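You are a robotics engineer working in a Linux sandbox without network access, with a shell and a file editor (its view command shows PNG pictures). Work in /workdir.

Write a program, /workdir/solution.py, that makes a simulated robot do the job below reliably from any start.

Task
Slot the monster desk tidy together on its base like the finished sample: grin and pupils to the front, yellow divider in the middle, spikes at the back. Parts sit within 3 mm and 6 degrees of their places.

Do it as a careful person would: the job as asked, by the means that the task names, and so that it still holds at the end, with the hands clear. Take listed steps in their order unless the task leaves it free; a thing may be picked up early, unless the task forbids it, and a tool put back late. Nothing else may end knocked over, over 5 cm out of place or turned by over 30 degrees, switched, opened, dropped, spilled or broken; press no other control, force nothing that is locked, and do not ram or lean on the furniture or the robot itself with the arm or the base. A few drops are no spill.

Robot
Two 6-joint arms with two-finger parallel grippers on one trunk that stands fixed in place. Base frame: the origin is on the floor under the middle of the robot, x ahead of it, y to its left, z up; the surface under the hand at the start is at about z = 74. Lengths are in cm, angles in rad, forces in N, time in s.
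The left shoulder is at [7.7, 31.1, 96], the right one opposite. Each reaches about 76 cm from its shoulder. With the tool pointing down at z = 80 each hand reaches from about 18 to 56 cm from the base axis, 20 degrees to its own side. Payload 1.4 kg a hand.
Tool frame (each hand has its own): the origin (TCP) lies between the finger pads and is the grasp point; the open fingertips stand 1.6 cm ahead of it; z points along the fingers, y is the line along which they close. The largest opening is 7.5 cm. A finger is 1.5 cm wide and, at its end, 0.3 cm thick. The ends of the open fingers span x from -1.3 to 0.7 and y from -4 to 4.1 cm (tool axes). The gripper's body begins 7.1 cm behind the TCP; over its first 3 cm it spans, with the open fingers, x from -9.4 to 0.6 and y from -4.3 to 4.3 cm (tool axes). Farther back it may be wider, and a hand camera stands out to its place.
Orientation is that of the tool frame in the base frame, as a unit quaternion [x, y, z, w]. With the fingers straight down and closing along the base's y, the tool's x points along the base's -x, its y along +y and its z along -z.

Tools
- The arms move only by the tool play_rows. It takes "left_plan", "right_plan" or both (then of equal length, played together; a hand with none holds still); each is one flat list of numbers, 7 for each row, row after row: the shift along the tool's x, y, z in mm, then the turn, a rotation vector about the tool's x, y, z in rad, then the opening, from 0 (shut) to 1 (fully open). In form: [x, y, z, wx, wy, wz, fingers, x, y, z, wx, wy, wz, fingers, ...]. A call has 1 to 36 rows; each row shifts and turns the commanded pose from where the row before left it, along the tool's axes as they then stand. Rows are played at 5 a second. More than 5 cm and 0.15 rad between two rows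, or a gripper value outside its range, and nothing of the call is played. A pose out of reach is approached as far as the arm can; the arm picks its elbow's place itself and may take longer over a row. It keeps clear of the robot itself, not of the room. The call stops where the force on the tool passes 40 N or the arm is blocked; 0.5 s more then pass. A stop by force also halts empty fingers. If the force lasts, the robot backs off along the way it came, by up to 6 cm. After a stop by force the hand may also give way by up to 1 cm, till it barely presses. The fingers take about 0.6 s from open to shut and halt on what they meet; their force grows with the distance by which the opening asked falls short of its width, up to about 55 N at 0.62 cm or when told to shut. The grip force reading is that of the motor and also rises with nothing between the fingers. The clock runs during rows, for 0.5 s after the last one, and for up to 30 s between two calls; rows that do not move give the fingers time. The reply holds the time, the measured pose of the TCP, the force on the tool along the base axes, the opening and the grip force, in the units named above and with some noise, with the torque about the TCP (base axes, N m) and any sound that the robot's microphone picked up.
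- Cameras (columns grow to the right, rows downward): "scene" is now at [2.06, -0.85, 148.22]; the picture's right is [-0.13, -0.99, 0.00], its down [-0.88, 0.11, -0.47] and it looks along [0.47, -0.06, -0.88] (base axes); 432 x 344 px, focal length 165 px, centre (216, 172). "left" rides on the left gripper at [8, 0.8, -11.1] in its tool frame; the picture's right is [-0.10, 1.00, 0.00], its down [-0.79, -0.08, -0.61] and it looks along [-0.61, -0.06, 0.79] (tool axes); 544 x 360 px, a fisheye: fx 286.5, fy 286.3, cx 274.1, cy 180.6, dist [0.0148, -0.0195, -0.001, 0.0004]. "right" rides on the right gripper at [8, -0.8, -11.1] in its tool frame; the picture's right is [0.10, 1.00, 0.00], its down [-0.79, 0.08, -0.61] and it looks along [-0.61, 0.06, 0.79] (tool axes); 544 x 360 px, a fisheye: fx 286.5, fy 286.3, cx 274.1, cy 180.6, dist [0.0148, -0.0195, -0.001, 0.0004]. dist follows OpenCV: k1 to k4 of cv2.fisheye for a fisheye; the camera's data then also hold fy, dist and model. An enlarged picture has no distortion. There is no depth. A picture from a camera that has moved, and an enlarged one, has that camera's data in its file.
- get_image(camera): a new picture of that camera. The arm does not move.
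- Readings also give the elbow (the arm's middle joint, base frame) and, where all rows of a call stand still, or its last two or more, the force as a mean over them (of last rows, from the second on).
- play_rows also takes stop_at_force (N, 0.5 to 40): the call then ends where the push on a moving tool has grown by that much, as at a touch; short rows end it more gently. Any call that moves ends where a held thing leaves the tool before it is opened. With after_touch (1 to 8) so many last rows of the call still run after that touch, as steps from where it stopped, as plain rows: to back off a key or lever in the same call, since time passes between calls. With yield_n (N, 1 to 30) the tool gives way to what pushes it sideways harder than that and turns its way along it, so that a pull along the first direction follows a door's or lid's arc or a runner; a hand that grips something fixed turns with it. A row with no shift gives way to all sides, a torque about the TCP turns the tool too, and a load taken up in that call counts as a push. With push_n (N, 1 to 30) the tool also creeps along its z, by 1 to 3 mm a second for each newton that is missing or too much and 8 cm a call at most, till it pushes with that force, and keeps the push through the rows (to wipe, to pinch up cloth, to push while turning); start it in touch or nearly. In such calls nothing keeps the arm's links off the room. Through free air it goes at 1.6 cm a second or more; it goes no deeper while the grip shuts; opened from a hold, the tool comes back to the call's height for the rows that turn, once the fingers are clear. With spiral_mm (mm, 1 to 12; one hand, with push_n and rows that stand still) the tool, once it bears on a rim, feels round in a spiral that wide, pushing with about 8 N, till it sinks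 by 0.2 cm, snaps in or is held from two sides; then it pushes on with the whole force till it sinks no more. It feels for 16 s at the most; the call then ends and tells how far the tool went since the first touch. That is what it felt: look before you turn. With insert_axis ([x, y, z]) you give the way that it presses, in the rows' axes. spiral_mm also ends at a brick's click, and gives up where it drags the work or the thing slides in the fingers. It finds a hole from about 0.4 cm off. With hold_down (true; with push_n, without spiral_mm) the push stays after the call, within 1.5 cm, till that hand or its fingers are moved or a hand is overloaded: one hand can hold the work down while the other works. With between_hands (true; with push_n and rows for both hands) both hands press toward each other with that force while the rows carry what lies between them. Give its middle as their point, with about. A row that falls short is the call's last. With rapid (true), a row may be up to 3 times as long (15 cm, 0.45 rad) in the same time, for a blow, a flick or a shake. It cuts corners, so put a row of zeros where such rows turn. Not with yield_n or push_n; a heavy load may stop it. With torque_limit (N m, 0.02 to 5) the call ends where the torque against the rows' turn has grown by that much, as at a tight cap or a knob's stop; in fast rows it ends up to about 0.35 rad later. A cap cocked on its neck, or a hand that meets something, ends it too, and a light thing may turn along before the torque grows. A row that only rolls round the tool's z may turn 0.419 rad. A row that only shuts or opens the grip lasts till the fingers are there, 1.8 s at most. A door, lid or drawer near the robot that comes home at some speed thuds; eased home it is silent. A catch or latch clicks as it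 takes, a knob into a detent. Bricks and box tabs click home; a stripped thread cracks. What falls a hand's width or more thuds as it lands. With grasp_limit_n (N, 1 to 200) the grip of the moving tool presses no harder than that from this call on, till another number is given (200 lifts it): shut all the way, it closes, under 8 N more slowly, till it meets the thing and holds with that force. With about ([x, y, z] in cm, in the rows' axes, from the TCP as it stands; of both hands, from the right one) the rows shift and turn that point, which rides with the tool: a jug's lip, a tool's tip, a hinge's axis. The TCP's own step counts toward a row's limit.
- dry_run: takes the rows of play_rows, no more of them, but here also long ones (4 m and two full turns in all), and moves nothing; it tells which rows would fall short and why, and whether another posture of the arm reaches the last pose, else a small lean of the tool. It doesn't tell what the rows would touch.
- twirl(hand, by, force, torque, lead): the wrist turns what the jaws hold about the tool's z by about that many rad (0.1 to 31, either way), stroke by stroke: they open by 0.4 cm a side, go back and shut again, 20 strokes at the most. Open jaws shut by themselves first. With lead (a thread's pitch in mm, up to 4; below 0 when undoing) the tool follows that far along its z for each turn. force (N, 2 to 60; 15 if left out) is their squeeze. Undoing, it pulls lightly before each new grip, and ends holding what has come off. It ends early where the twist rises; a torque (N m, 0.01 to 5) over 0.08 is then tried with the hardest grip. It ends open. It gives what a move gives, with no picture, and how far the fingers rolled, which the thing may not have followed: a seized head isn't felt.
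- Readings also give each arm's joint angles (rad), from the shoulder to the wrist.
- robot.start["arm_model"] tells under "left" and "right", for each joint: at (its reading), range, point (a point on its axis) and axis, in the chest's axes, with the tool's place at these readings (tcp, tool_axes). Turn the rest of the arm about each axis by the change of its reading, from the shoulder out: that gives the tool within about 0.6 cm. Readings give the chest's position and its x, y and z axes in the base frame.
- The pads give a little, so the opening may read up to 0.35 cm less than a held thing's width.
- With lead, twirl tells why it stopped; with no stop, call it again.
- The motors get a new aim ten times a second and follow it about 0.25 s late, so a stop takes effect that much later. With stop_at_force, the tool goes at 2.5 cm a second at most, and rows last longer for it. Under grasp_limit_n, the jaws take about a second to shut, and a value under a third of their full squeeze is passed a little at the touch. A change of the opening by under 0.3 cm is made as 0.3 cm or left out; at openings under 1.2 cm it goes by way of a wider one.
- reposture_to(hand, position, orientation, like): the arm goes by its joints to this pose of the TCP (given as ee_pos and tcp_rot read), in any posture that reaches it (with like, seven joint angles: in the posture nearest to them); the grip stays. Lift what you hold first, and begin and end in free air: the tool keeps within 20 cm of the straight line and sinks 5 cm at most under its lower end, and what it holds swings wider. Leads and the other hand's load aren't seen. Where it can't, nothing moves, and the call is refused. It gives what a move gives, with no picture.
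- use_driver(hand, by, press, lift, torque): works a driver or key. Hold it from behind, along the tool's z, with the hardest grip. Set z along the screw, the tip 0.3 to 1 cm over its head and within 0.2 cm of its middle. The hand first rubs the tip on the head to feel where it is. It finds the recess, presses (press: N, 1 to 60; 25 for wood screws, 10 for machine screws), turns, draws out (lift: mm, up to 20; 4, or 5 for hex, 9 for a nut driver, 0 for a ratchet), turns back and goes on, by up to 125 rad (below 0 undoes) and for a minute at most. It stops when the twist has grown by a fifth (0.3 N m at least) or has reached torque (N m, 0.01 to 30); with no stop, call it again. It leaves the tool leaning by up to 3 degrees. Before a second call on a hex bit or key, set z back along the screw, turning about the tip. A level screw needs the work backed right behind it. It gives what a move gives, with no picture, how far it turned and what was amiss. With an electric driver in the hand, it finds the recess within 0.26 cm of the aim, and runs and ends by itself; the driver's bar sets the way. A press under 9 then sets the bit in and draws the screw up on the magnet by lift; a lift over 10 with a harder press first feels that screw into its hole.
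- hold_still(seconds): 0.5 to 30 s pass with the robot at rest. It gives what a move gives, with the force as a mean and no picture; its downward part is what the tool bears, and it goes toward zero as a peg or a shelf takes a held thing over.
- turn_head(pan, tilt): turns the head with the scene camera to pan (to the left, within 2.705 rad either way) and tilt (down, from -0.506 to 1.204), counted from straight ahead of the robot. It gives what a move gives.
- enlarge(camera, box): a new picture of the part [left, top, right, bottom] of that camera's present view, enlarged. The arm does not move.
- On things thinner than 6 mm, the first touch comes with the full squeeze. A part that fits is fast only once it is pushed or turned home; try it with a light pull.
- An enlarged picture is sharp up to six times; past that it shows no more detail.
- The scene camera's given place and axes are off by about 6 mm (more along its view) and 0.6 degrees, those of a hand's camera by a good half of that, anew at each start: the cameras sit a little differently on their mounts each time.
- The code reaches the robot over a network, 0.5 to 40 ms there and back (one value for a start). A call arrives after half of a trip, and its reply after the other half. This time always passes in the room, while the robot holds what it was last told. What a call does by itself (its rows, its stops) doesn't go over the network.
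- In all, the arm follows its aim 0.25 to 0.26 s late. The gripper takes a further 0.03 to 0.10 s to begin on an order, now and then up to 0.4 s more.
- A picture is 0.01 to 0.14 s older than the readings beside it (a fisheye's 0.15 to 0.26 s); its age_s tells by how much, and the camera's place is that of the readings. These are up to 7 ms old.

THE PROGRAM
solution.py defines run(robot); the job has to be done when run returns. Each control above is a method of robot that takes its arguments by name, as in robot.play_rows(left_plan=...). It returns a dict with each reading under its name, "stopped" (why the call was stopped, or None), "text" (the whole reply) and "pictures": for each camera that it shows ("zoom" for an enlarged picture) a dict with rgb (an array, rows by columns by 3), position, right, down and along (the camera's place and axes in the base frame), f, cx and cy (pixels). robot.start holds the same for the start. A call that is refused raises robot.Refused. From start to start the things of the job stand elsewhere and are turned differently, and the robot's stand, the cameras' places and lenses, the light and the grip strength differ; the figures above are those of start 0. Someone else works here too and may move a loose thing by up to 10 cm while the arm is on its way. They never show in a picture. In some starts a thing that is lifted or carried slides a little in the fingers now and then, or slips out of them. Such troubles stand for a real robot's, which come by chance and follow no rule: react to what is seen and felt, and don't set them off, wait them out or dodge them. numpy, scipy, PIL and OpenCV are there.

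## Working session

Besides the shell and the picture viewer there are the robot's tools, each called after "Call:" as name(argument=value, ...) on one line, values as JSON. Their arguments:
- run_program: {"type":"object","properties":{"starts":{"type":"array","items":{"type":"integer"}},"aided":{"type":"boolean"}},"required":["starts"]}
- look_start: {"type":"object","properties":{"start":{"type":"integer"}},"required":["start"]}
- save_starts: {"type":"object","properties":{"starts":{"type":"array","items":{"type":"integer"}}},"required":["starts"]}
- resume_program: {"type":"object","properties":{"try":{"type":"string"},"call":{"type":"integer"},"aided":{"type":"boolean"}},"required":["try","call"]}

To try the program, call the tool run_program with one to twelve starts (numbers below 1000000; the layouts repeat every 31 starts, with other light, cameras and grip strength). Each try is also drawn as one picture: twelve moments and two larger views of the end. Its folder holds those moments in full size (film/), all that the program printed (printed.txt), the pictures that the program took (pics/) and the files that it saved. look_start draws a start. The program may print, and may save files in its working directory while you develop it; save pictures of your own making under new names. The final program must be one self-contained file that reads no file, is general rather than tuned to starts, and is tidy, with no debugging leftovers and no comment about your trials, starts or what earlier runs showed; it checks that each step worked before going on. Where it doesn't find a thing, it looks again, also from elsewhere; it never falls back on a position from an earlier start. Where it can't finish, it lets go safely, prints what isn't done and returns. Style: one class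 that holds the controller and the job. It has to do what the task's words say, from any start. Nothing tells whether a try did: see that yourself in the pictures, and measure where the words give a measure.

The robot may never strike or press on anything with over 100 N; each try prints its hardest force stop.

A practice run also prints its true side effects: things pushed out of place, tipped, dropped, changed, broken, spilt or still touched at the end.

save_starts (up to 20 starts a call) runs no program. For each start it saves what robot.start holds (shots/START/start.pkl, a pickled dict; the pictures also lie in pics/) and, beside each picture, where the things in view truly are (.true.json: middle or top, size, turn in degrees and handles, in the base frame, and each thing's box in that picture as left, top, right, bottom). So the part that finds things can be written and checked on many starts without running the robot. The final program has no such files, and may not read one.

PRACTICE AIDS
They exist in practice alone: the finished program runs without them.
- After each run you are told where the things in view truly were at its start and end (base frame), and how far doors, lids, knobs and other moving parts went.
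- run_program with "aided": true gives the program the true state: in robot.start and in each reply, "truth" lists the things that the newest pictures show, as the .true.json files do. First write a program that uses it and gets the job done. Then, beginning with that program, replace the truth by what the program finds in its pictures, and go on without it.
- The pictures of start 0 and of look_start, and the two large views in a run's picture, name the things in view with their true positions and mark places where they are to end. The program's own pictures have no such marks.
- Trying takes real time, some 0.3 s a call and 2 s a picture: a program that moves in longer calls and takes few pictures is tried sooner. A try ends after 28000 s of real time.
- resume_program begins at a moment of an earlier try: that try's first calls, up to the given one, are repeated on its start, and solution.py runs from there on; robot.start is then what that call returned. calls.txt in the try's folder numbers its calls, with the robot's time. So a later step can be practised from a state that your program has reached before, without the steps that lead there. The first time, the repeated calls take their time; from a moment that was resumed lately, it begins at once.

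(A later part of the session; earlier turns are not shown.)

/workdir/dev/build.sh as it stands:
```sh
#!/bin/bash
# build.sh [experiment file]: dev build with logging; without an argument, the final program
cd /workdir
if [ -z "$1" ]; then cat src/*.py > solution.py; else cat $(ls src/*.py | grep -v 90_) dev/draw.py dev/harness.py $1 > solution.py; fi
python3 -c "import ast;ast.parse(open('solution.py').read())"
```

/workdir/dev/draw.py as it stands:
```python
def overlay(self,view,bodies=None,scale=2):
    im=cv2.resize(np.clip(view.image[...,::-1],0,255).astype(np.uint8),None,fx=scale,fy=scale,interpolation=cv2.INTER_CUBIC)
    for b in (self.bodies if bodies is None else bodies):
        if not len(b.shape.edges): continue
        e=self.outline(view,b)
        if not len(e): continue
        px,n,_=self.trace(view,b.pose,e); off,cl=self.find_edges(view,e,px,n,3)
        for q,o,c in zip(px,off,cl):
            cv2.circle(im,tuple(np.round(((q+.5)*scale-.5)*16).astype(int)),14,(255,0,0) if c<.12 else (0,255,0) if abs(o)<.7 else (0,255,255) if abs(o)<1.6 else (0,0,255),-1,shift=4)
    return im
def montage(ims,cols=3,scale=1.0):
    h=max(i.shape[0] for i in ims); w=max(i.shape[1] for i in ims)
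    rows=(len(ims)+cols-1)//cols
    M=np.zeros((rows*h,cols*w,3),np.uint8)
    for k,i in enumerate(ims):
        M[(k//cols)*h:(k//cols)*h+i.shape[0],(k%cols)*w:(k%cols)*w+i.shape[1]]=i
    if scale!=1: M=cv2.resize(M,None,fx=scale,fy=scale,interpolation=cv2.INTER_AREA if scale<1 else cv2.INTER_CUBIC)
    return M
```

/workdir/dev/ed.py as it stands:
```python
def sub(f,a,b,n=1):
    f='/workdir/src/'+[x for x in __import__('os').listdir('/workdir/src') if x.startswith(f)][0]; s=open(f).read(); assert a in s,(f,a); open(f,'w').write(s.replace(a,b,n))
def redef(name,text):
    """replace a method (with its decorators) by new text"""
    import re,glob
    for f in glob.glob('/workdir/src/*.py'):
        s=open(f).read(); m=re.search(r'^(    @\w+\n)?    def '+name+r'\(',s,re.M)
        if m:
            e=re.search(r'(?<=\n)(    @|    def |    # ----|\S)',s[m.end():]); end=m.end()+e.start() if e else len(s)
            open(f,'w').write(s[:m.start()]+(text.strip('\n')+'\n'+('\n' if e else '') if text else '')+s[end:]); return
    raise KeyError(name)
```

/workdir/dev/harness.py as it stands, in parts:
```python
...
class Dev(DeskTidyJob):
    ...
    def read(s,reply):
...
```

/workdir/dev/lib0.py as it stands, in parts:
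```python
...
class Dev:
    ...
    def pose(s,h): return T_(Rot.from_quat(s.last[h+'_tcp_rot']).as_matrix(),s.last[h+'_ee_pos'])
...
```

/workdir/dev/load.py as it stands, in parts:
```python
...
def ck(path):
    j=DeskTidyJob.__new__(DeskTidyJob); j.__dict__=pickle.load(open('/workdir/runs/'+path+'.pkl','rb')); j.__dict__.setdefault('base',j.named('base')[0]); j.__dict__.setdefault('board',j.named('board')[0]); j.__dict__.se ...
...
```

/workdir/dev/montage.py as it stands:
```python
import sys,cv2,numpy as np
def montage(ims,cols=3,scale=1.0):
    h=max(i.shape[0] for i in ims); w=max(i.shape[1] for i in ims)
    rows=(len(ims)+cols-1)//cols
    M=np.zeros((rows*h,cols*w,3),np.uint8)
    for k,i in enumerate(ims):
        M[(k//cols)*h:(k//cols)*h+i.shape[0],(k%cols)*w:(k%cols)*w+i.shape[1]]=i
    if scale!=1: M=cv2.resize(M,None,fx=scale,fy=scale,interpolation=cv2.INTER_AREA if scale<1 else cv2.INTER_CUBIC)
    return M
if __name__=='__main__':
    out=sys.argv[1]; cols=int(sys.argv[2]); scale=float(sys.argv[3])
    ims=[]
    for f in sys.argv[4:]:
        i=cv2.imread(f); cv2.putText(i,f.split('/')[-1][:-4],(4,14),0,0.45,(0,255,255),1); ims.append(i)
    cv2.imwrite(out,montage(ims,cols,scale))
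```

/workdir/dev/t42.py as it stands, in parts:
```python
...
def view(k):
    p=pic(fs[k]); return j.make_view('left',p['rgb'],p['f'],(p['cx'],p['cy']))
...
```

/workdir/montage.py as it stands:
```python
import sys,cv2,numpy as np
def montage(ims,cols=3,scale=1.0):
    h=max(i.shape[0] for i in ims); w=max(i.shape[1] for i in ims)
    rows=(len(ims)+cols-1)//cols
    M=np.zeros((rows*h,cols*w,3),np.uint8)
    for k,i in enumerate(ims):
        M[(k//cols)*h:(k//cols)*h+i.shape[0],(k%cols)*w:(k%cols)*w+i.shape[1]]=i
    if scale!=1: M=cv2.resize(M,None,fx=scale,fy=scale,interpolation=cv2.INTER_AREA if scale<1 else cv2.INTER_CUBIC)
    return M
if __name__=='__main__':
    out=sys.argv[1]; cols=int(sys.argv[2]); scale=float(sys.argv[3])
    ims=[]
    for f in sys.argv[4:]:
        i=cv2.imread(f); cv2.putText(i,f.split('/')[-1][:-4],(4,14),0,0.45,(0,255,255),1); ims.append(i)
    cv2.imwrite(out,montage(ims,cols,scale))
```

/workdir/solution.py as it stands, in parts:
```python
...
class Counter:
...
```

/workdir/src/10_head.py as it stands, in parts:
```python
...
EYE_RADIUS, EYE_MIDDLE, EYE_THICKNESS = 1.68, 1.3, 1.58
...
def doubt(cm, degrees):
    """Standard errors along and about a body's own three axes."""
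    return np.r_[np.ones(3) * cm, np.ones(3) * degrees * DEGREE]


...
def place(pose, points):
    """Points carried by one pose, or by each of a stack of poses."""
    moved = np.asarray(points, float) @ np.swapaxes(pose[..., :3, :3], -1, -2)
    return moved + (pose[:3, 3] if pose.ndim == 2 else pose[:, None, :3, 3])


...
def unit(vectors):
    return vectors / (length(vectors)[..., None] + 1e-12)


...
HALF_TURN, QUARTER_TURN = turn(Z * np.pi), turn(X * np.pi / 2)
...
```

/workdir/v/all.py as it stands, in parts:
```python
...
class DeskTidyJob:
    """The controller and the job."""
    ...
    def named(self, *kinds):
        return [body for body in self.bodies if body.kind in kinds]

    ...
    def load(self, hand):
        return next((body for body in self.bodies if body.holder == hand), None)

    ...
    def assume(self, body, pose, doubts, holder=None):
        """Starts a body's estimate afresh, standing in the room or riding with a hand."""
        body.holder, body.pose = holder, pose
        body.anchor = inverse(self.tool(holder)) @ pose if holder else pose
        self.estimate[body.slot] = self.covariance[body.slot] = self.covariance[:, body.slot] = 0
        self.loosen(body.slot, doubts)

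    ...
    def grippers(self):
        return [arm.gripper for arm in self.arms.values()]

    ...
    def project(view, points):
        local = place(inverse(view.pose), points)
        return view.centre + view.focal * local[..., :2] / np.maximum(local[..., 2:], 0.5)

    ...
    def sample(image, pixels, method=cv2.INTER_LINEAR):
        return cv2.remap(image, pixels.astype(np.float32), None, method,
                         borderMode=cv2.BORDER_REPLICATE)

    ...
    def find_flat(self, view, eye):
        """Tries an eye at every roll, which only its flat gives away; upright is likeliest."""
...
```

```bash
cd /workdir && cp -r src bak/src_059; grep -E "#(7[4-9]|8[0-2]|64[1-3]) " runs/058_start4505/log.txt | cut -c1-170; grep -E "plan eye|LOWERED" runs/059_start4505/log.txt | cut -c1-140
```

```text
 159.8 #76     look 21 right cam 4.0mm 0.73d bas:175/0.94  
 159.8 #76 made out eye 22 None cpu 1.7
 165.1 #78     look 23 right cam 3.3mm 0.66d sid:39/1.00 div:45/0.93 fac:103/0.94 bas:243/0.98  
 165.1 #78 made out eye 24 None cpu 1.6
 174.0 #80     look 25 right cam 3.5mm 0.40d sam:230/0.82 bas:31/1.00  
 174.0 #80 made out eye 26 (array([ 49.7, -20.1,  75.7]), np.float64(1.0)) cpu 3.0
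 180.8 #82     look 27 right cam 1.2mm 0.44d sam:63/0.87 fac:131/0.93 bas:15/0.87 eye*:52/1.00 d[ 0.5 -0.3  0.1  1.5 -0.5 -2.2] 
 180.8 #82 FLAT 28 1.00->1.00 turned 1 tilt 88 yaw -176 [ 49.7 -21.6  75.8] true [([49.9, -21.1, 75.7], 90, -178.0)]
 180.8 #82 EXAMINED eye [ 49.7 -21.6  75.8] z [ 0.08 -1.    0.04] y [0.03 0.04 1.  ] 
 180.8 #82 ADVANCE right side
 180.8 #82 plan side None [44.8 14.2 74.9] 0.95 right [ 0.77  0.   -0.64 -2.15  0.    7.53] w 0.6 lean 0 insert cpu 0.1
 180.8 #82 plan side None [45.  28.8 74.9] 1.02 left [ 0.64  0.   -0.77 -2.13  0.    7.55] w 0.6 lean 0 insert cpu 0.0
1015.8 #643     look 232 right cam 0.2mm 0.18d sam:11/0.82 sid:12/1.00 bas:80/0.91 eye*:59/1.00 spi:17/0.94 d[ 0.7  0.3 -0.1 -0.3 -1.9 -0.8] 
1015.8 #643 FLAT 233 1.00->1.00 turned 1 tilt 92 yaw 2 [ 49.8 -21.5  75.9] true [([49.9, -21.1, 75.7], 90, -178.0)]
1015.8 #643 EXAMINED eye [ 49.8 -21.5  75.9] z [ 0.03 -1.   -0.04] y [-0.06  0.04 -1.  ] 
1015.8 #643 TROUBLE no eye can be brought to its place
1025.2 #660 plan eye None [ 49.7 -20.   75.9] 11.55 right [ 0.    1.    0.    0.   -1.3   1.49] w 3.0 lean 0 set_down cpu 10.4
1070.8 #684 LOWERED -1.1mm F [0.8, 0.0, 3.5] now [-0.4  0.1  0.7 -0.2 -0.  -0.1]
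1078.8 #690 plan eye None [ 37.3 -18.2  75.8] 5.70 right [-0.    0.87 -0.5   0.   -1.17  1.98] w 3.4 lean 0 set_down cpu 6.5
1121.4 #713 LOWERED -0.7mm F [0.1, -0.4, 0.9] now [ 2.3  7.3  1.4  2.  -0.5  0.2]
1130.6 #719 plan eye None [ 40.2 -38.3  74.9] 0.10 right [-0.13  0.   -0.99  0.12  0.    2.19] w 1.6 lean 0 insert cpu 0.0
1183.4 #759 LOWERED 0.2mm F [3.5, 1.9, 0.5] now [-0.8  0.8  1.7  0.5  0.1  0.1]
```

```bash
cd /workdir && cat > v/a6.py <<'E'
exec(open('/workdir/dev/load.py').read())
for c in (82,524,596,640,643,652):
  j=ck('058_start4505/ck%d'%c); print(c,[e.pose[:3,1] for e in j.named('eye') if abs(e.pose[1,3]+20)<4])
E
python3 v/a6.py; grep -n -A4 "def find_flat" dev/harness.py | head -3 | cut -c1-100; grep -E "FLAT|EXAMINED" runs/059_start4505/log.txt | cut -c1-150; python3 montage.py v/m.png 2 0.6 runs/058_start4505/o028.jpg runs/058_start4505/o233.jpg
```

```text
82 [array([0.03, 0.04, 1.  ])]
524 [array([ 0.04, -0.02,  1.  ])]
596 [array([ 0.04, -0.04,  1.  ])]
640 [array([ 0.04, -0.04,  1.  ])]
643 [array([-0.06,  0.04, -1.  ])]
652 [array([-0.05,  0.04, -1.  ])]
84:def find_flat(s,view,eye):
85-    pickle.dump(({k:v for k,v in s.__dict__.items() if k not in('robot','low')},view,eye),open(f'
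86-    p,s0=eye.pose.copy(),eye.support; _ff(s,view,eye); s.save(view)
1078.8 #690 FLAT 241 1.00->1.00 turned 1 tilt 92 yaw 180 [ 37.3 -19.7  75.8] true [([37.5, -19.4, 75.7], 90, -179.0)]
1078.8 #690 EXAMINED eye [ 37.3 -19.7  75.8] z [-0.   -1.   -0.03] y [ 0.01  0.03 -1.  ] 
1130.6 #719 FLAT 247 1.00->1.00 turned 1 tilt 2 yaw -89 [ 40.1 -38.3  76.4] true [([40.4, -38.0, 76.4], 0, -88.0)]
1130.6 #719 EXAMINED eye [ 40.1 -38.3  76.4] z [-0.04 -0.01  1.  ] y [1.   0.02 0.04] 
```

View /workdir/v/m.png

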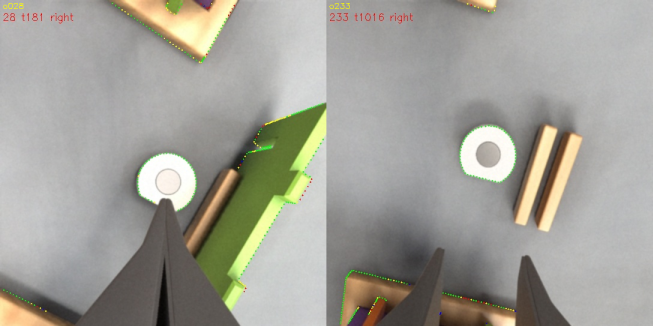

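```bash
cd /workdir && cat > v/a7.py <<'E'
exec(open('/workdir/dev/load.py').read())
import glob
rows=[]
for f in sorted(glob.glob('runs/05[0-9]_*/ff*.pkl'))+sorted(glob.glob('runs/04[3-9]_*/ff*.pkl')):
    try: d,view,eye=pickle.load(open(f,'rb'))
    except Exception as e: continue
    j=DeskTidyJob.__new__(DeskTidyJob); j.__dict__=d
    if eye.support<0.6: continue
    try: j.find_flat(view,eye)
    except Exception as e: continue
    facing = unit(place(inverse(eye.pose), view.pose[:3, 3]) - EYE_MIDDLE * Z)[1]
    if abs(facing)<0.3: continue
    ring = np.array([(np.cos(a), 0, np.sin(a)) for a in np.arange(12) * np.pi / 6])
    middle = np.array([0, np.sign(facing) * EYE_THICKNESS / 2, 1.44])
    radii=np.r_[0.45,np.arange(0.55,0.96,0.05),1.05]
    pts=place(eye.pose,middle+radii[:,None,None]*ring)
    v=j.sample(view.image,j.project(view,pts.reshape(-1,3)).reshape(len(radii),-1,2))[...,1].astype(float)
    a=np.sort(v[0]/v[-1])[7]; b=np.sort(v[:-1].min(axis=0)/v[-1])[7]
    rows.append((round(a,2),round(b,2),f[5:]))
rows.sort(); print(len(rows))
print([(float(a),float(b),f) for a,b,f in rows if 0.7<a<0.96 or (a>=0.96 and b<0.95)])
print('plain', np.percentile([b for a,b,f in rows if a>=0.96],[0,2,10,50]))
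E
timeout 560 python3 v/a7.py
```

```text
268
[(0.71, 0.67, '058_start4505/ff643.pkl'), (0.73, 0.67, '057_start4482/ff20.pkl'), (0.74, 0.64, '054_start4358/ff422.pkl'), (0.75, 0.64, '056_start4451/ff408.pkl'), (0.76, 0.67, '056_start4420/ff400.pkl'), (0.8, 0.66, '054_start4358/ff20.pkl'), (0.8, 0.73, '045_start1041/ff20.pkl'), (0.81, 0.67, '054_start4375/ff428.pkl'), (0.81, 0.7, '054_start4344/ff427.pkl'), (0.81, 0.73, '056_start4406/ff507.pkl'), (0.82, 0.71, '045_start1041/ff431.pkl'), (0.83, 0.75, '046_start2002/ff566.pkl'), (0.89, 0.79, '054_start4389/ff392.pkl'), (0.91, 0.83, '056_start4445/ff20.pkl'), (0.95, 0.79, '047_start97/ff677.pkl'), (0.96, 0.81, '058_start4505/ff82.pkl'), (0.97, 0.74, '054_start4352/ff454.pkl'), (1.0, 0.82, '056_start4406/ff469.pkl'), (1.0, 0.85, '056_start4406/ff539.pkl'), (1.0, 0.9, '056_start4445/ff397.pkl')]
plain [0.74 0.83 0.99 1.  ]
```

```bash
cd /workdir && cat > v/a8.py <<'E'
exec(open('/workdir/dev/load.py').read())
ims=[]
for f in ('047_start97/ff677','054_start4352/ff454','056_start4406/ff469','056_start4406/ff539','056_start4445/ff397','056_start4445/ff20'):
    d,view,eye=pickle.load(open('runs/'+f+'.pkl','rb')); j=DeskTidyJob.__new__(DeskTidyJob); j.__dict__=d
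    c=j.project(view,place(eye.pose,EYE_MIDDLE*Z)).astype(int)
    im=cv2.copyMakeBorder(np.uint8(np.clip(view.image,0,255)),80,80,80,80,cv2.BORDER_CONSTANT)
    ims.append(im[c[1]:c[1]+160,c[0]:c[0]+160,::-1])
cv2.imwrite('v/m.png',np.hstack(ims))
E
python3 v/a8.py
```

```text
(no output)
```

View /workdir/v/m.png

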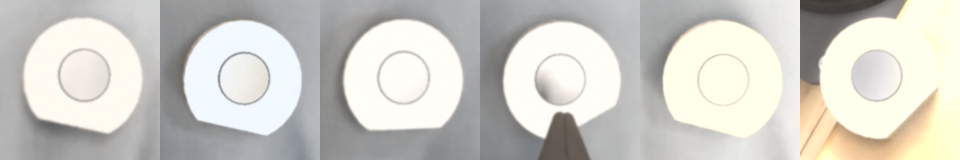

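```bash
cd /workdir && cat > v/e.py <<'E'
exec(open('/workdir/dev/ed.py').read())
redef('pupil_seen','''
    def pupil_seen(self, view, eye):
        """Turns an eye's estimate so that its pupil is where the view shows it, if it does.

        In glare, only the outline of a pupil stays darker than the white round it.
        """
        facing = unit(place(inverse(eye.pose), view.pose[:3, 3]) - EYE_MIDDLE * Z)[1]
        ring = np.array([(np.cos(a), 0, np.sin(a)) for a in np.arange(12) * np.pi / 6])
        rings = np.vstack([radius * ring for radius in (*np.arange(0.45, 0.93, 0.04), 1.05)])
        points = place(eye.pose, rings + (0, np.sign(facing) * EYE_THICKNESS / 2, 1.44))
        hidden = self.hidden(points, view.pose[:3, 3], self.bodies + self.grippers())
        if abs(facing) < 0.3 or hidden.mean() > 0.25:
            return False
        pixels = self.project(view, points).reshape(-1, len(ring), 2)
        *inner, outer = self.sample(view.image, pixels)[..., 1]
        if (np.mean(np.min(inner, axis=0) < 0.93 * outer) > 0.6) != (facing < 0):
            self.assume(eye, eye.pose @ HALF_TURN, doubt(0.1, 2), eye.holder)
        return True
''')
E
python3 v/e.py; sed -i 's/radii=np.r_\[0.45,np.arange(0.55,0.96,0.05),1.05\]/radii=np.r_[np.arange(0.45,0.93,0.04),1.05]/; /^print(\[(float/d; /^print(.plain/d' v/a7.py; cat >> v/a7.py <<'E'
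print([(float(b),f[:-4]) for a,b,f in sorted(rows,key=lambda r:r[1]) if 0.8<b<0.985]); print(sum(b>=0.985 for a,b,f in rows))
E
timeout 560 python3 v/a7.py
```

```text
268
[(0.81, '056_start4406/ff469'), (0.82, '056_start4445/ff20'), (0.84, '056_start4406/ff539'), (0.87, '056_start4445/ff397'), (0.96, '050_start3220/ff451'), (0.97, '057_start4471/ff22'), (0.97, '058_start4505/ff25'), (0.98, '050_start3196/ff24'), (0.98, '043_start187/ff24'), (0.98, '046_start146/ff24')]
105
```

```bash
cd /workdir && sed -i 's/< 0.93 \* outer/< 0.92 * outer/' src/40_survey.py && dev/build.sh && cp -r src bak/src_060 && cp solution.py bak/solution_060.py; awk 'length>100' solution.py | head; python3 - <<'E'
import ast,re,collections
s=open('/workdir/solution.py').read(); t=ast.parse(s)
words=collections.Counter(re.findall(r'[A-Za-z_]\w*',s))
names=set()
for n in ast.walk(t):
    if isinstance(n,ast.FunctionDef): names.add(n.name)
    if isinstance(n,ast.Name) and isinstance(n.ctx,ast.Store): names.add(n.id)
print('once:',[n for n in names if words[n]<2])
for f in ast.walk(t):
    if isinstance(f,ast.FunctionDef):
        st={n.id for n in ast.walk(f) if isinstance(n,ast.Name) and isinstance(n.ctx,ast.Store)}; ld={n.id for n in ast.walk(f) if isinstance(n,ast.Name) and isinstance(n.ctx,ast.Load)}
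        if st-ld-{'_'}: print(f.name,st-ld)
print([c.name for c in t.body if isinstance(c,ast.ClassDef)], len(s.split('\n')), re.findall(r'open\(|pickle|truth|print\(.*',s))
E
sed -n 1,22p solution.py; tail -4 solution.py; python3 -c "
for n in (5022,5026,5029,5034,5037,5039,5040,5044,5023,5027,5032,5036,5041,5046,5049,5051): print(n,n%31,end='; ')"
```

```text
once: ['__init__']
['Trouble', 'DeskTidyJob'] 2099 ['print(f"Setback: {trouble}.")', 'print(f"Not done: {\', \'.join(left)}." if left else "The desk tidy is complete.")']
"""Slots the monster desk tidy together on its base.

The head camera finds the parts. Each part is then picked up by the hand that
can best reach both ends of its trip and is steered into place by fitting the
parts' outlines to the pictures of both hand cameras.

Lengths are in cm and angles in rad; poses are 4 x 4 matrices. A part's own
axes are x across it, y from its front to its back and z up from its foot.
"""
import contextlib
import functools
import itertools
from types import SimpleNamespace as Record

import cv2
import numpy as np
from numpy.linalg import inv as inverse
from scipy.linalg import block_diag
from scipy.spatial import ConvexHull
from scipy.spatial.transform import Rotation

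DEGREE = np.pi / 180


def run(robot):
    DeskTidyJob(robot).run()
5022 0; 5026 4; 5029 7; 5034 12; 5037 15; 5039 17; 5040 18; 5044 22; 5023 1; 5027 5; 5032 10; 5036 14; 5041 19; 5046 24; 5049 27; 5051 29; 
```

Call:
run_program(starts=[5022,5026,5029,5034,5037,5039,5040,5044])

```text
start 5022: the program ran to its end; ended at 677 s after 435 calls; force stops 0; side effects: none; picture: runs/060_start5022/film.png
truly, at the start (base frame, cm): side panel middle [39.5, 14.5, 79.2], turned -90.0 degrees; side panel middle [39.5, 29.0, 79.2], turned -90.0 degrees; spiked panel middle [52.0, 30.0, 80.9], turned -90.0 degrees; divider panel middle [55.5, 14.5, 78.9], turned -90.0 degrees; face panel middle [41.0, -20.5, 79.5], turned -90.0 degrees; wooden eye middle [31.0, -39.4, 76.4], turned -152.0 degrees; wooden eye middle [46.9, -17.8, 76.4], turned 0.0 degrees; finished desk tidy middle [53.3, -35.5, 81.6], turned -90.0 degrees; red jumper middle [48.3, -69.9, 76.7], its own corners (two of the hem, then the upper outer ends) [[49.2, -60.6, 74.5], [53.5, -81.1, 74.2], [47.2, -72.0, 74.1], [46.0, -70.7, 74.1]], the middle of its top edge [55.5, -72.4, 74.2], 15% lying open
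truly, at the end (base frame, cm): side panel middle [45.6, -8.1, 79.9], turned 0.0 degrees; side panel middle [45.6, 1.9, 79.9], turned 180.0 degrees; spiked panel middle [49.6, -3.1, 82.3], turned 90.0 degrees; divider panel middle [45.6, -3.1, 80.3], turned -90.0 degrees; face panel middle [41.6, -3.0, 80.9], turned -90.0 degrees; wooden eye middle [41.6, -0.4, 85.8], turned -90.0 degrees; wooden eye middle [41.6, -5.6, 85.8], turned -91.0 degrees; finished desk tidy middle [53.3, -35.5, 81.6], turned -90.0 degrees; red jumper middle [48.3, -69.9, 76.7], its own corners (two of the hem, then the upper outer ends) [[49.2, -60.6, 74.5], [53.5, -81.1, 74.2], [47.2, -72.0, 74.1], [46.0, -70.7, 74.1]], the middle of its top edge [55.5, -72.4, 74.2], 15% lying open
The desk tidy is complete.

start 5026: the program ran to its end; ended at 831 s after 550 calls; force stops 0; side effects: none; picture: runs/060_start5026/film.png
truly, at the start (base frame, cm): side panel middle [44.5, 29.5, 79.2], turned -90.0 degrees; side panel middle [44.5, 44.0, 79.2], turned -90.0 degrees; spiked panel middle [57.0, 45.0, 80.9], turned -90.0 degrees; divider panel middle [60.5, 29.5, 78.9], turned -90.0 degrees; face panel middle [46.0, -5.5, 79.5], turned -90.0 degrees; wooden eye middle [38.5, -35.5, 75.5], turned 82.0 degrees; wooden eye middle [50.9, -5.1, 76.4], turned -131.0 degrees; red jumper middle [53.3, -54.9, 76.7], its own corners (two of the hem, then the upper outer ends) [[54.2, -45.6, 74.5], [58.5, -66.1, 74.2], [52.2, -57.0, 74.1], [51.0, -55.7, 74.1]], the middle of its top edge [60.5, -57.4, 74.2], 15% lying open; finished desk tidy middle [58.3, -20.5, 81.6], turned -90.0 degrees
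truly, at the end (base frame, cm): side panel middle [50.6, 7.0, 79.9], turned 180.0 degrees; side panel middle [50.6, 17.0, 79.9], turned 180.0 degrees; spiked panel middle [54.5, 12.0, 82.3], turned 90.0 degrees; divider panel middle [50.5, 12.0, 80.3], turned 90.0 degrees; face panel middle [46.6, 12.0, 80.9], turned -90.0 degrees; wooden eye middle [46.6, 9.4, 85.8], turned -90.0 degrees; wooden eye middle [46.6, 14.6, 85.8], turned -90.0 degrees; red jumper middle [53.3, -54.9, 76.7], its own corners (two of the hem, then the upper outer ends) [[54.2, -45.6, 74.5], [58.5, -66.1, 74.2], [52.2, -57.0, 74.1], [51.0, -55.7, 74.1]], the middle of its top edge [60.5, -57.4, 74.2], 15% lying open
The desk tidy is complete.

start 5029: the program ran to its end; ended at 781 s after 497 calls; force stops 0; side effects: none; picture: runs/060_start5029/film.png
truly, at the start (base frame, cm): side panel middle [34.5, 29.5, 79.2], turned -90.0 degrees; side panel middle [34.5, 44.0, 79.2], turned -90.0 degrees; spiked panel middle [47.0, 45.0, 80.9], turned -90.0 degrees; divider panel middle [50.5, 29.5, 78.9], turned -90.0 degrees; face panel middle [36.0, -5.5, 79.5], turned -90.0 degrees; wooden eye middle [26.1, 5.9, 76.4], turned -109.0 degrees; wooden eye middle [22.6, -30.4, 74.8], turned -30.0 degrees; desk tidy base middle [40.5, 12.0, 75.6], turned -90.0 degrees; desk tidy project board middle [39.5, 12.0, 75.4], turned -90.0 degrees; red jumper middle [43.3, -54.9, 76.7], its own corners (two of the hem, then the upper outer ends) [[44.2, -45.6, 74.5], [48.5, -66.1, 74.2], [42.2, -57.0, 74.1], [41.0, -55.7, 74.1]], the middle of its top edge [50.5, -57.4, 74.2], 15% lying open; finished desk tidy middle [48.3, -20.5, 81.6], turned -90.0 degrees
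truly, at the end (base frame, cm): side panel middle [40.6, 7.0, 79.9], turned 0.0 degrees; side panel middle [40.5, 17.0, 79.9], turned 180.0 degrees; spiked panel middle [44.6, 11.9, 82.3], turned 90.0 degrees; divider panel middle [40.5, 11.9, 80.3], turned -90.0 degrees; face panel middle [36.6, 11.9, 80.9], turned -90.0 degrees; wooden eye middle [36.6, 14.5, 85.8], turned -89.0 degrees; wooden eye middle [36.6, 9.3, 85.8], turned -89.0 degrees; red jumper middle [43.3, -54.9, 76.7], its own corners (two of the hem, then the upper outer ends) [[44.2, -45.6, 74.5], [48.5, -66.1, 74.2], [42.2, -57.0, 74.1], [41.0, -55.7, 74.1]], the middle of its top edge [50.5, -57.4, 74.2], 15% lying open; desk tidy project board middle [39.5, 12.0, 75.4], turned -90.0 degrees; desk tidy base middle [40.5, 12.0, 75.6], turned -90.0 degrees; finished desk tidy middle [48.3, -20.5, 81.6], turned -90.0 degrees
The desk tidy is complete.

start 5034: the program ran to its end; ended at 733 s after 518 calls; force stops 0; side effects: none; picture: runs/060_start5034/film.png
truly, at the start (base frame, cm): side panel middle [39.5, 9.5, 79.2], turned -90.0 degrees; side panel middle [39.5, 24.0, 79.2], turned -90.0 degrees; spiked panel middle [52.0, 25.0, 80.9], turned -90.0 degrees; divider panel middle [55.5, 9.5, 78.9], turned -90.0 degrees; face panel middle [41.0, -25.5, 79.5], turned -90.0 degrees; wooden eye middle [29.0, -40.1, 76.4], turned -5.0 degrees; wooden eye middle [25.0, -20.6, 74.8], turned 75.0 degrees; desk tidy base middle [45.5, -8.0, 75.6], turned -90.0 degrees; desk tidy project board middle [44.5, -8.0, 75.4], turned -90.0 degrees; finished desk tidy middle [53.3, -40.5, 81.6], turned -90.0 degrees
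truly, at the end (base frame, cm): side panel middle [45.5, -13.0, 79.9], turned 180.0 degrees; side panel middle [45.6, -3.0, 79.9], turned 0.0 degrees; spiked panel middle [49.6, -8.1, 82.3], turned -90.0 degrees; divider panel middle [45.6, -8.0, 80.3], turned -90.0 degrees; face panel middle [41.6, -8.0, 80.9], turned -90.0 degrees; wooden eye middle [41.6, -5.4, 85.8], turned -90.0 degrees; wooden eye middle [41.6, -10.6, 85.8], turned -90.0 degrees; finished desk tidy middle [53.3, -40.5, 81.6], turned -90.0 degrees
The desk tidy is complete.

start 5037: the program ran to its end; ended at 722 s after 557 calls; force stops 0; side effects: none; picture: runs/060_start5037/film.png
truly, at the start (base frame, cm): side panel middle [49.5, 9.5, 79.2], turned -90.0 degrees; side panel middle [49.5, 24.0, 79.2], turned -90.0 degrees; spiked panel middle [62.0, 25.0, 80.9], turned -90.0 degrees; divider panel middle [65.5, 9.5, 78.9], turned -90.0 degrees; face panel middle [51.0, -25.5, 79.5], turned -90.0 degrees; wooden eye middle [52.5, -50.7, 75.5], turned -4.0 degrees; wooden eye middle [52.0, -42.5, 76.4], turned 149.0 degrees
truly, at the end (base frame, cm): side panel middle [52.8, -12.9, 79.9], turned 179.0 degrees; side panel middle [53.0, -2.9, 79.9], turned -1.0 degrees; spiked panel middle [56.9, -7.9, 82.3], turned -91.0 degrees; divider panel middle [52.9, -7.9, 80.3], turned 89.0 degrees; face panel middle [48.9, -7.8, 80.9], turned -91.0 degrees; wooden eye middle [48.9, -10.4, 85.8], turned -90.0 degrees; wooden eye middle [49.0, -5.2, 85.8], turned -91.0 degrees
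The desk tidy is complete.

start 5039: the program ran to its end; ended at 804 s after 532 calls; force stops 0; side effects: none; picture: runs/060_start5039/film.png
truly, at the start (base frame, cm): side panel middle [44.5, 24.5, 79.2], turned -90.0 degrees; side panel middle [44.5, 39.0, 79.2], turned -90.0 degrees; spiked panel middle [57.0, 40.0, 80.9], turned -90.0 degrees; divider panel middle [60.5, 24.5, 78.9], turned -90.0 degrees; face panel middle [46.0, -10.5, 79.5], turned -90.0 degrees; wooden eye middle [57.7, -6.8, 76.4], turned -107.0 degrees; wooden eye middle [45.4, -36.4, 74.8], turned 39.0 degrees; desk tidy base middle [50.5, 7.0, 75.6], turned -90.0 degrees; desk tidy project board middle [49.5, 7.0, 75.4], turned -90.0 degrees; finished desk tidy middle [58.3, -25.5, 81.6], turned -90.0 degrees
truly, at the end (base frame, cm): side panel middle [50.5, 2.0, 79.9], turned 0.0 degrees; side panel middle [50.6, 12.0, 79.9], turned 0.0 degrees; spiked panel middle [54.6, 7.0, 82.3], turned 90.0 degrees; divider panel middle [50.5, 7.0, 80.3], turned -90.0 degrees; face panel middle [46.6, 7.1, 80.9], turned -90.0 degrees; wooden eye middle [46.6, 9.6, 85.8], turned -90.0 degrees; wooden eye middle [46.5, 4.5, 85.8], turned -90.0 degrees; red jumper middle [53.3, -59.9, 76.7], its own corners (two of the hem, then the upper outer ends) [[54.2, -50.6, 74.5], [58.6, -71.1, 74.2], [52.3, -62.0, 74.1], [51.1, -60.7, 74.1]], the middle of its top edge [60.5, -62.3, 74.2], 15% lying open
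The desk tidy is complete.

start 5040: the program ran to its end; ended at 739 s after 486 calls; force stops 0; side effects: none; picture: runs/060_start5040/film.png
truly, at the start (base frame, cm): side panel middle [39.5, 14.5, 79.2], turned -90.0 degrees; side panel middle [39.5, 29.0, 79.2], turned -90.0 degrees; spiked panel middle [52.0, 30.0, 80.9], turned -90.0 degrees; divider panel middle [55.5, 14.5, 78.9], turned -90.0 degrees; face panel middle [41.0, -20.5, 79.5], turned -90.0 degrees; wooden eye middle [25.6, -44.8, 74.8], turned 120.0 degrees; wooden eye middle [33.3, -13.3, 76.4], turned -123.0 degrees; desk tidy base middle [45.5, -3.0, 75.6], turned -90.0 degrees; desk tidy project board middle [44.5, -3.0, 75.4], turned -90.0 degrees; finished desk tidy middle [53.3, -35.5, 81.6], turned -90.0 degrees
truly, at the end (base frame, cm): side panel middle [45.5, -8.0, 79.9], turned 0.0 degrees; side panel middle [45.5, 2.0, 79.9], turned 180.0 degrees; spiked panel middle [49.5, -3.0, 82.3], turned 90.0 degrees; divider panel middle [45.6, -3.0, 80.3], turned -90.0 degrees; face panel middle [41.6, -3.0, 80.9], turned -90.0 degrees; wooden eye middle [41.5, -5.6, 85.8], turned -91.0 degrees; wooden eye middle [41.6, -0.4, 85.8], turned -91.0 degrees; finished desk tidy middle [53.3, -35.5, 81.6], turned -90.0 degrees; red jumper middle [48.3, -69.9, 76.7], its own corners (two of the hem, then the upper outer ends) [[49.2, -60.6, 74.5], [53.6, -81.1, 74.2], [47.3, -72.0, 74.1], [46.1, -70.7, 74.1]], the middle of its top edge [55.5, -72.3, 74.2], 15% lying open
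The desk tidy is complete.

start 5044: the program ran to its end; ended at 808 s after 596 calls; force stops 0; side effects: none; picture: runs/060_start5044/film.png
truly, at the start (base frame, cm): side panel middle [49.5, 14.5, 79.2], turned -90.0 degrees; side panel middle [49.5, 29.0, 79.2], turned -90.0 degrees; spiked panel middle [62.0, 30.0, 80.9], turned -90.0 degrees; divider panel middle [65.5, 14.5, 78.9], turned -90.0 degrees; face panel middle [51.0, -20.5, 79.5], turned -90.0 degrees; wooden eye middle [38.8, -1.0, 76.4], turned 139.0 degrees; wooden eye middle [45.7, -13.9, 76.4], turned 171.0 degrees; finished desk tidy middle [63.3, -35.5, 81.6], turned -90.0 degrees; red jumper middle [58.3, -69.9, 76.7], its own corners (two of the hem, then the upper outer ends) [[59.2, -60.6, 74.5], [63.5, -81.1, 74.2], [57.2, -72.0, 74.1], [56.0, -70.7, 74.1]], the middle of its top edge [65.5, -72.4, 74.2], 15% lying open
truly, at the end (base frame, cm): side panel middle [52.7, -7.5, 79.9], turned 179.0 degrees; side panel middle [52.9, 2.5, 79.9], turned -1.0 degrees; spiked panel middle [56.9, -2.6, 82.3], turned -91.0 degrees; divider panel middle [52.9, -2.6, 80.3], turned 89.0 degrees; face panel middle [48.8, -2.5, 80.9], turned -91.0 degrees; wooden eye middle [48.8, -5.0, 85.8], turned -91.0 degrees; wooden eye middle [48.9, 0.2, 85.8], turned -91.0 degrees
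truly, parts that move: second right window handle turns from 0 (shut) to 90 (open) degrees: 0 at the start, 0 to 0 on the way, 0 at the end
The desk tidy is complete.
```

```bash
cd /workdir; cmp solution.py bak/solution_060.py && echo same; wc solution.py; ls runs | tail -12
```

```text
same
  2098  12667 108660 solution.py
058_start4505
058_start4508
058_start4516
059_start4505
060_start5022
060_start5026
060_start5029
060_start5034
060_start5037
060_start5039
060_start5040
060_start5044
```

Call:
run_program(starts=[5023,5027,5032,5036,5041,5046,5049,5051])

```text
start 5023: the program ran to its end; ended at 771 s after 494 calls; force stops 0; side effects: none; picture: runs/061_start5023/film.png
truly, at the start (base frame, cm): side panel middle [39.5, 14.5, 79.2], turned -90.0 degrees; side panel middle [39.5, 29.0, 79.2], turned -90.0 degrees; spiked panel middle [52.0, 30.0, 80.9], turned -90.0 degrees; divider panel middle [55.5, 14.5, 78.9], turned -90.0 degrees; face panel middle [41.0, -20.5, 79.5], turned -90.0 degrees; wooden eye middle [35.6, -38.8, 76.4], turned -65.0 degrees; wooden eye middle [55.1, -19.3, 76.4], turned 51.0 degrees; finished desk tidy middle [53.3, -35.5, 81.6], turned -90.0 degrees; red jumper middle [48.3, -69.9, 76.7], its own corners (two of the hem, then the upper outer ends) [[49.2, -60.6, 74.5], [53.6, -81.1, 74.2], [47.3, -72.0, 74.1], [46.1, -70.7, 74.1]], the middle of its top edge [55.5, -72.3, 74.2], 15% lying open
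truly, at the end (base frame, cm): side panel middle [45.6, -8.0, 79.9], turned 0.0 degrees; side panel middle [45.6, 2.0, 79.9], turned -180.0 degrees; spiked panel middle [49.6, -3.0, 82.3], turned -90.0 degrees; divider panel middle [45.6, -3.0, 80.3], turned -90.0 degrees; face panel middle [41.6, -3.0, 80.9], turned -90.0 degrees; wooden eye middle [41.6, -5.6, 85.8], turned -90.0 degrees; wooden eye middle [41.6, -0.4, 85.8], turned -90.0 degrees; finished desk tidy middle [53.3, -35.5, 81.6], turned -90.0 degrees; red jumper middle [48.3, -69.9, 76.7], its own corners (two of the hem, then the upper outer ends) [[49.2, -60.6, 74.5], [53.6, -81.1, 74.2], [47.3, -72.0, 74.1], [46.1, -70.7, 74.1]], the middle of its top edge [55.5, -72.3, 74.2], 15% lying open
The desk tidy is complete.

start 5027: the program ran to its end; ended at 735 s after 472 calls; force stops 0; side effects: none; picture: runs/061_start5027/film.png
truly, at the start (base frame, cm): side panel middle [39.5, 9.5, 79.2], turned -90.0 degrees; side panel middle [39.5, 24.0, 79.2], turned -90.0 degrees; spiked panel middle [52.0, 25.0, 80.9], turned -90.0 degrees; divider panel middle [55.5, 9.5, 78.9], turned -90.0 degrees; face panel middle [41.0, -25.5, 79.5], turned -90.0 degrees; wooden eye middle [29.1, -43.8, 76.4], turned 18.0 degrees; wooden eye middle [31.0, -26.3, 76.4], turned 121.0 degrees; finished desk tidy middle [53.3, -40.5, 81.6], turned -90.0 degrees; red jumper middle [48.3, -74.9, 76.7], its own corners (two of the hem, then the upper outer ends) [[49.2, -65.6, 74.5], [53.6, -86.1, 74.2], [47.3, -77.0, 74.1], [46.1, -75.7, 74.1]], the middle of its top edge [55.5, -77.3, 74.2], 15% lying open
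truly, at the end (base frame, cm): side panel middle [45.7, -13.1, 79.9], turned 180.0 degrees; side panel middle [45.7, -3.1, 79.9], turned 0.0 degrees; spiked panel middle [49.7, -8.2, 82.3], turned -90.0 degrees; divider panel middle [45.7, -8.1, 80.3], turned -90.0 degrees; face panel middle [41.6, -8.1, 80.9], turned -90.0 degrees; wooden eye middle [41.7, -10.6, 85.8], turned -90.0 degrees; wooden eye middle [41.7, -5.5, 85.8], turned -90.0 degrees; finished desk tidy middle [53.3, -40.5, 81.6], turned -90.0 degrees
Setback: the divider is not where it was.
The desk tidy is complete.

start 5032: the program ran to its end; ended at 763 s after 537 calls; force stops 0; side effects: none; picture: runs/061_start5032/film.png
truly, at the start (base frame, cm): side panel middle [44.5, 14.5, 79.2], turned -90.0 degrees; side panel middle [44.5, 29.0, 79.2], turned -90.0 degrees; spiked panel middle [57.0, 30.0, 80.9], turned -90.0 degrees; divider panel middle [60.5, 14.5, 78.9], turned -90.0 degrees; face panel middle [46.0, -20.5, 79.5], turned -90.0 degrees; wooden eye middle [61.2, -9.5, 76.4], turned 130.0 degrees; wooden eye middle [48.6, -43.8, 76.4], turned 110.0 degrees; desk tidy base middle [50.5, -3.0, 75.6], turned -90.0 degrees; desk tidy project board middle [49.5, -3.0, 75.4], turned -90.0 degrees; finished desk tidy middle [58.3, -35.5, 81.6], turned -90.0 degrees
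truly, at the end (base frame, cm): side panel middle [51.4, -7.6, 79.9], turned -180.0 degrees; side panel middle [51.4, 2.4, 79.9], turned -180.0 degrees; spiked panel middle [55.4, -2.6, 82.3], turned 90.0 degrees; divider panel middle [51.4, -2.6, 80.3], turned -89.0 degrees; face panel middle [47.4, -2.6, 80.9], turned -90.0 degrees; wooden eye middle [47.4, -5.2, 85.8], turned -89.0 degrees; wooden eye middle [47.4, 0.0, 85.8], turned -91.0 degrees
The desk tidy is complete.

start 5036: the program ran to its end; ended at 663 s after 496 calls; force stops 0; side effects: none; picture: runs/061_start5036/film.png
truly, at the start (base frame, cm): side panel middle [44.5, 14.5, 79.2], turned -90.0 degrees; side panel middle [44.5, 29.0, 79.2], turned -90.0 degrees; spiked panel middle [57.0, 30.0, 80.9], turned -90.0 degrees; divider panel middle [60.5, 14.5, 78.9], turned -90.0 degrees; face panel middle [46.0, -20.5, 79.5], turned -90.0 degrees; wooden eye middle [33.9, -22.3, 76.4], turned -43.0 degrees; wooden eye middle [38.2, -43.2, 76.4], turned -33.0 degrees; desk tidy base middle [50.5, -3.0, 75.6], turned -90.0 degrees; desk tidy project board middle [49.5, -3.0, 75.4], turned -90.0 degrees; finished desk tidy middle [58.3, -35.5, 81.6], turned -90.0 degrees
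truly, at the end (base frame, cm): side panel middle [51.5, -7.9, 79.9], turned 180.0 degrees; side panel middle [51.6, 2.0, 79.9], turned 0.0 degrees; spiked panel middle [55.5, -3.0, 82.3], turned -90.0 degrees; divider panel middle [51.5, -3.0, 80.3], turned -90.0 degrees; face panel middle [47.5, -2.9, 80.9], turned -90.0 degrees; wooden eye middle [47.6, -0.3, 85.8], turned -90.0 degrees; wooden eye middle [47.5, -5.5, 85.8], turned -89.0 degrees
The desk tidy is complete.

start 5041: the program ran to its end; ended at 735 s after 495 calls; force stops 0; side effects: none; picture: runs/061_start5041/film.png
truly, at the start (base frame, cm): side panel middle [39.5, 19.5, 79.2], turned -90.0 degrees; side panel middle [39.5, 34.0, 79.2], turned -90.0 degrees; spiked panel middle [52.0, 35.0, 80.9], turned -90.0 degrees; divider panel middle [55.5, 19.5, 78.9], turned -90.0 degrees; face panel middle [41.0, -15.5, 79.5], turned -90.0 degrees; wooden eye middle [34.3, -24.2, 76.4], turned -80.0 degrees; wooden eye middle [29.3, -20.8, 76.4], turned 14.0 degrees; desk tidy base middle [45.5, 2.0, 75.6], turned -90.0 degrees; desk tidy project board middle [44.5, 2.0, 75.4], turned -90.0 degrees; finished desk tidy middle [53.3, -30.5, 81.6], turned -90.0 degrees
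truly, at the end (base frame, cm): side panel middle [45.5, -3.0, 79.9], turned 0.0 degrees; side panel middle [45.6, 7.0, 79.9], turned 180.0 degrees; spiked panel middle [49.6, 1.9, 82.3], turned 90.0 degrees; divider panel middle [45.6, 2.0, 80.3], turned -90.0 degrees; face panel middle [41.6, 1.9, 80.9], turned -90.0 degrees; wooden eye middle [41.6, 4.5, 85.8], turned -90.0 degrees; wooden eye middle [41.5, -0.7, 85.8], turned -90.0 degrees; red jumper middle [48.3, -64.9, 76.7], its own corners (two of the hem, then the upper outer ends) [[49.2, -55.6, 74.5], [53.5, -76.1, 74.2], [47.2, -67.0, 74.1], [46.0, -65.7, 74.1]], the middle of its top edge [55.5, -67.4, 74.2], 15% lying open; finished desk tidy middle [53.3, -30.5, 81.6], turned -90.0 degrees
The desk tidy is complete.

start 5046: the program ran to its end; ended at 620 s after 440 calls; force stops 0; side effects: none; picture: runs/061_start5046/film.png
truly, at the start (base frame, cm): side panel middle [39.5, 24.5, 79.2], turned -90.0 degrees; side panel middle [39.5, 39.0, 79.2], turned -90.0 degrees; spiked panel middle [52.0, 40.0, 80.9], turned -90.0 degrees; divider panel middle [55.5, 24.5, 78.9], turned -90.0 degrees; face panel middle [41.0, -10.5, 79.5], turned -90.0 degrees; wooden eye middle [48.1, -7.6, 76.4], turned 13.0 degrees; wooden eye middle [34.6, -5.5, 76.4], turned -21.0 degrees; desk tidy base middle [45.5, 7.0, 75.6], turned -90.0 degrees; desk tidy project board middle [44.5, 7.0, 75.4], turned -90.0 degrees; red jumper middle [48.3, -59.9, 76.7], its own corners (two of the hem, then the upper outer ends) [[49.2, -50.6, 74.5], [53.5, -71.1, 74.2], [47.2, -62.0, 74.1], [46.0, -60.7, 74.1]], the middle of its top edge [55.5, -62.4, 74.2], 15% lying open; finished desk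 tidy middle [53.3, -25.5, 81.6], turned -90.0 degrees
truly, at the end (base frame, cm): side panel middle [45.6, 2.0, 79.9], turned -180.0 degrees; side panel middle [45.5, 12.0, 79.9], turned -180.0 degrees; spiked panel middle [49.5, 7.0, 82.3], turned 90.0 degrees; divider panel middle [45.5, 7.0, 80.3], turned -90.0 degrees; face panel middle [41.6, 6.9, 80.9], turned -90.0 degrees; wooden eye middle [41.6, 4.3, 85.8], turned -90.0 degrees; wooden eye middle [41.6, 9.5, 85.8], turned -91.0 degrees; red jumper middle [48.3, -59.9, 76.7], its own corners (two of the hem, then the upper outer ends) [[49.2, -50.6, 74.5], [53.5, -71.1, 74.2], [47.2, -62.0, 74.1], [46.0, -60.7, 74.1]], the middle of its top edge [55.5, -62.4, 74.2], 15% lying open
The desk tidy is complete.

start 5049: the program ran to its end; ended at 985 s after 607 calls; force stops 0; side effects: none; picture: runs/061_start5049/film.png
truly, at the start (base frame, cm): side panel middle [34.5, 24.5, 79.2], turned -90.0 degrees; side panel middle [34.5, 39.0, 79.2], turned -90.0 degrees; spiked panel middle [47.0, 40.0, 80.9], turned -90.0 degrees; divider panel middle [50.5, 24.5, 78.9], turned -90.0 degrees; face panel middle [36.0, -10.5, 79.5], turned -90.0 degrees; wooden eye middle [32.6, -4.8, 76.4], turned -149.0 degrees; wooden eye middle [32.3, -13.2, 76.4], turned -36.0 degrees; desk tidy base middle [40.5, 7.0, 75.6], turned -90.0 degrees; desk tidy project board middle [39.5, 7.0, 75.4], turned -90.0 degrees; finished desk tidy middle [48.3, -25.5, 81.6], turned -90.0 degrees
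truly, at the end (base frame, cm): side panel middle [40.6, 2.0, 79.9], turned -180.0 degrees; side panel middle [40.6, 12.0, 79.9], turned 0.0 degrees; spiked panel middle [44.6, 7.0, 82.3], turned 90.0 degrees; divider panel middle [40.6, 7.0, 80.3], turned 90.0 degrees; face panel middle [36.6, 7.0, 80.9], turned -90.0 degrees; wooden eye middle [36.6, 9.6, 85.8], turned -89.0 degrees; wooden eye middle [36.6, 4.4, 85.8], turned -89.0 degrees; red jumper middle [43.3, -59.9, 76.7], its own corners (two of the hem, then the upper outer ends) [[44.2, -50.6, 74.5], [48.6, -71.1, 74.2], [42.3, -62.0, 74.1], [41.1, -60.7, 74.1]], the middle of its top edge [50.5, -62.3, 74.2], 15% lying open; finished desk tidy middle [48.3, -25.5, 81.6], turned -90.0 degrees; desk tidy project board middle [39.5, 7.0, 75.4], turned -90.0 degrees; desk tidy base middle [40.5, 7.0, 75.6], turned -90.0 degrees
The desk tidy is complete.

start 5051: the program ran to its end; ended at 692 s after 469 calls; force stops 0; side effects: none; picture: runs/061_start5051/film.png
truly, at the start (base frame, cm): side panel middle [39.5, 9.5, 79.2], turned -90.0 degrees; side panel middle [39.5, 24.0, 79.2], turned -90.0 degrees; spiked panel middle [52.0, 25.0, 80.9], turned -90.0 degrees; divider panel middle [55.5, 9.5, 78.9], turned -90.0 degrees; face panel middle [41.0, -25.5, 79.5], turned -90.0 degrees; wooden eye middle [31.4, -7.8, 76.4], turned -25.0 degrees; wooden eye middle [32.8, -36.6, 76.4], turned 180.0 degrees; desk tidy base middle [45.5, -8.0, 75.6], turned -90.0 degrees; desk tidy project board middle [44.5, -8.0, 75.4], turned -90.0 degrees; finished desk tidy middle [53.3, -40.5, 81.6], turned -90.0 degrees
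truly, at the end (base frame, cm): side panel middle [45.7, -13.0, 79.9], turned 180.0 degrees; side panel middle [45.7, -3.0, 79.9], turned 0.0 degrees; spiked panel middle [49.7, -8.0, 82.3], turned -90.0 degrees; divider panel middle [45.7, -8.0, 80.3], turned -90.0 degrees; face panel middle [41.7, -8.0, 80.9], turned -90.0 degrees; wooden eye middle [41.7, -10.6, 85.8], turned -90.0 degrees; wooden eye middle [41.7, -5.4, 85.8], turned -90.0 degrees; finished desk tidy middle [53.3, -40.5, 81.6], turned -90.0 degrees
The desk tidy is complete.
```

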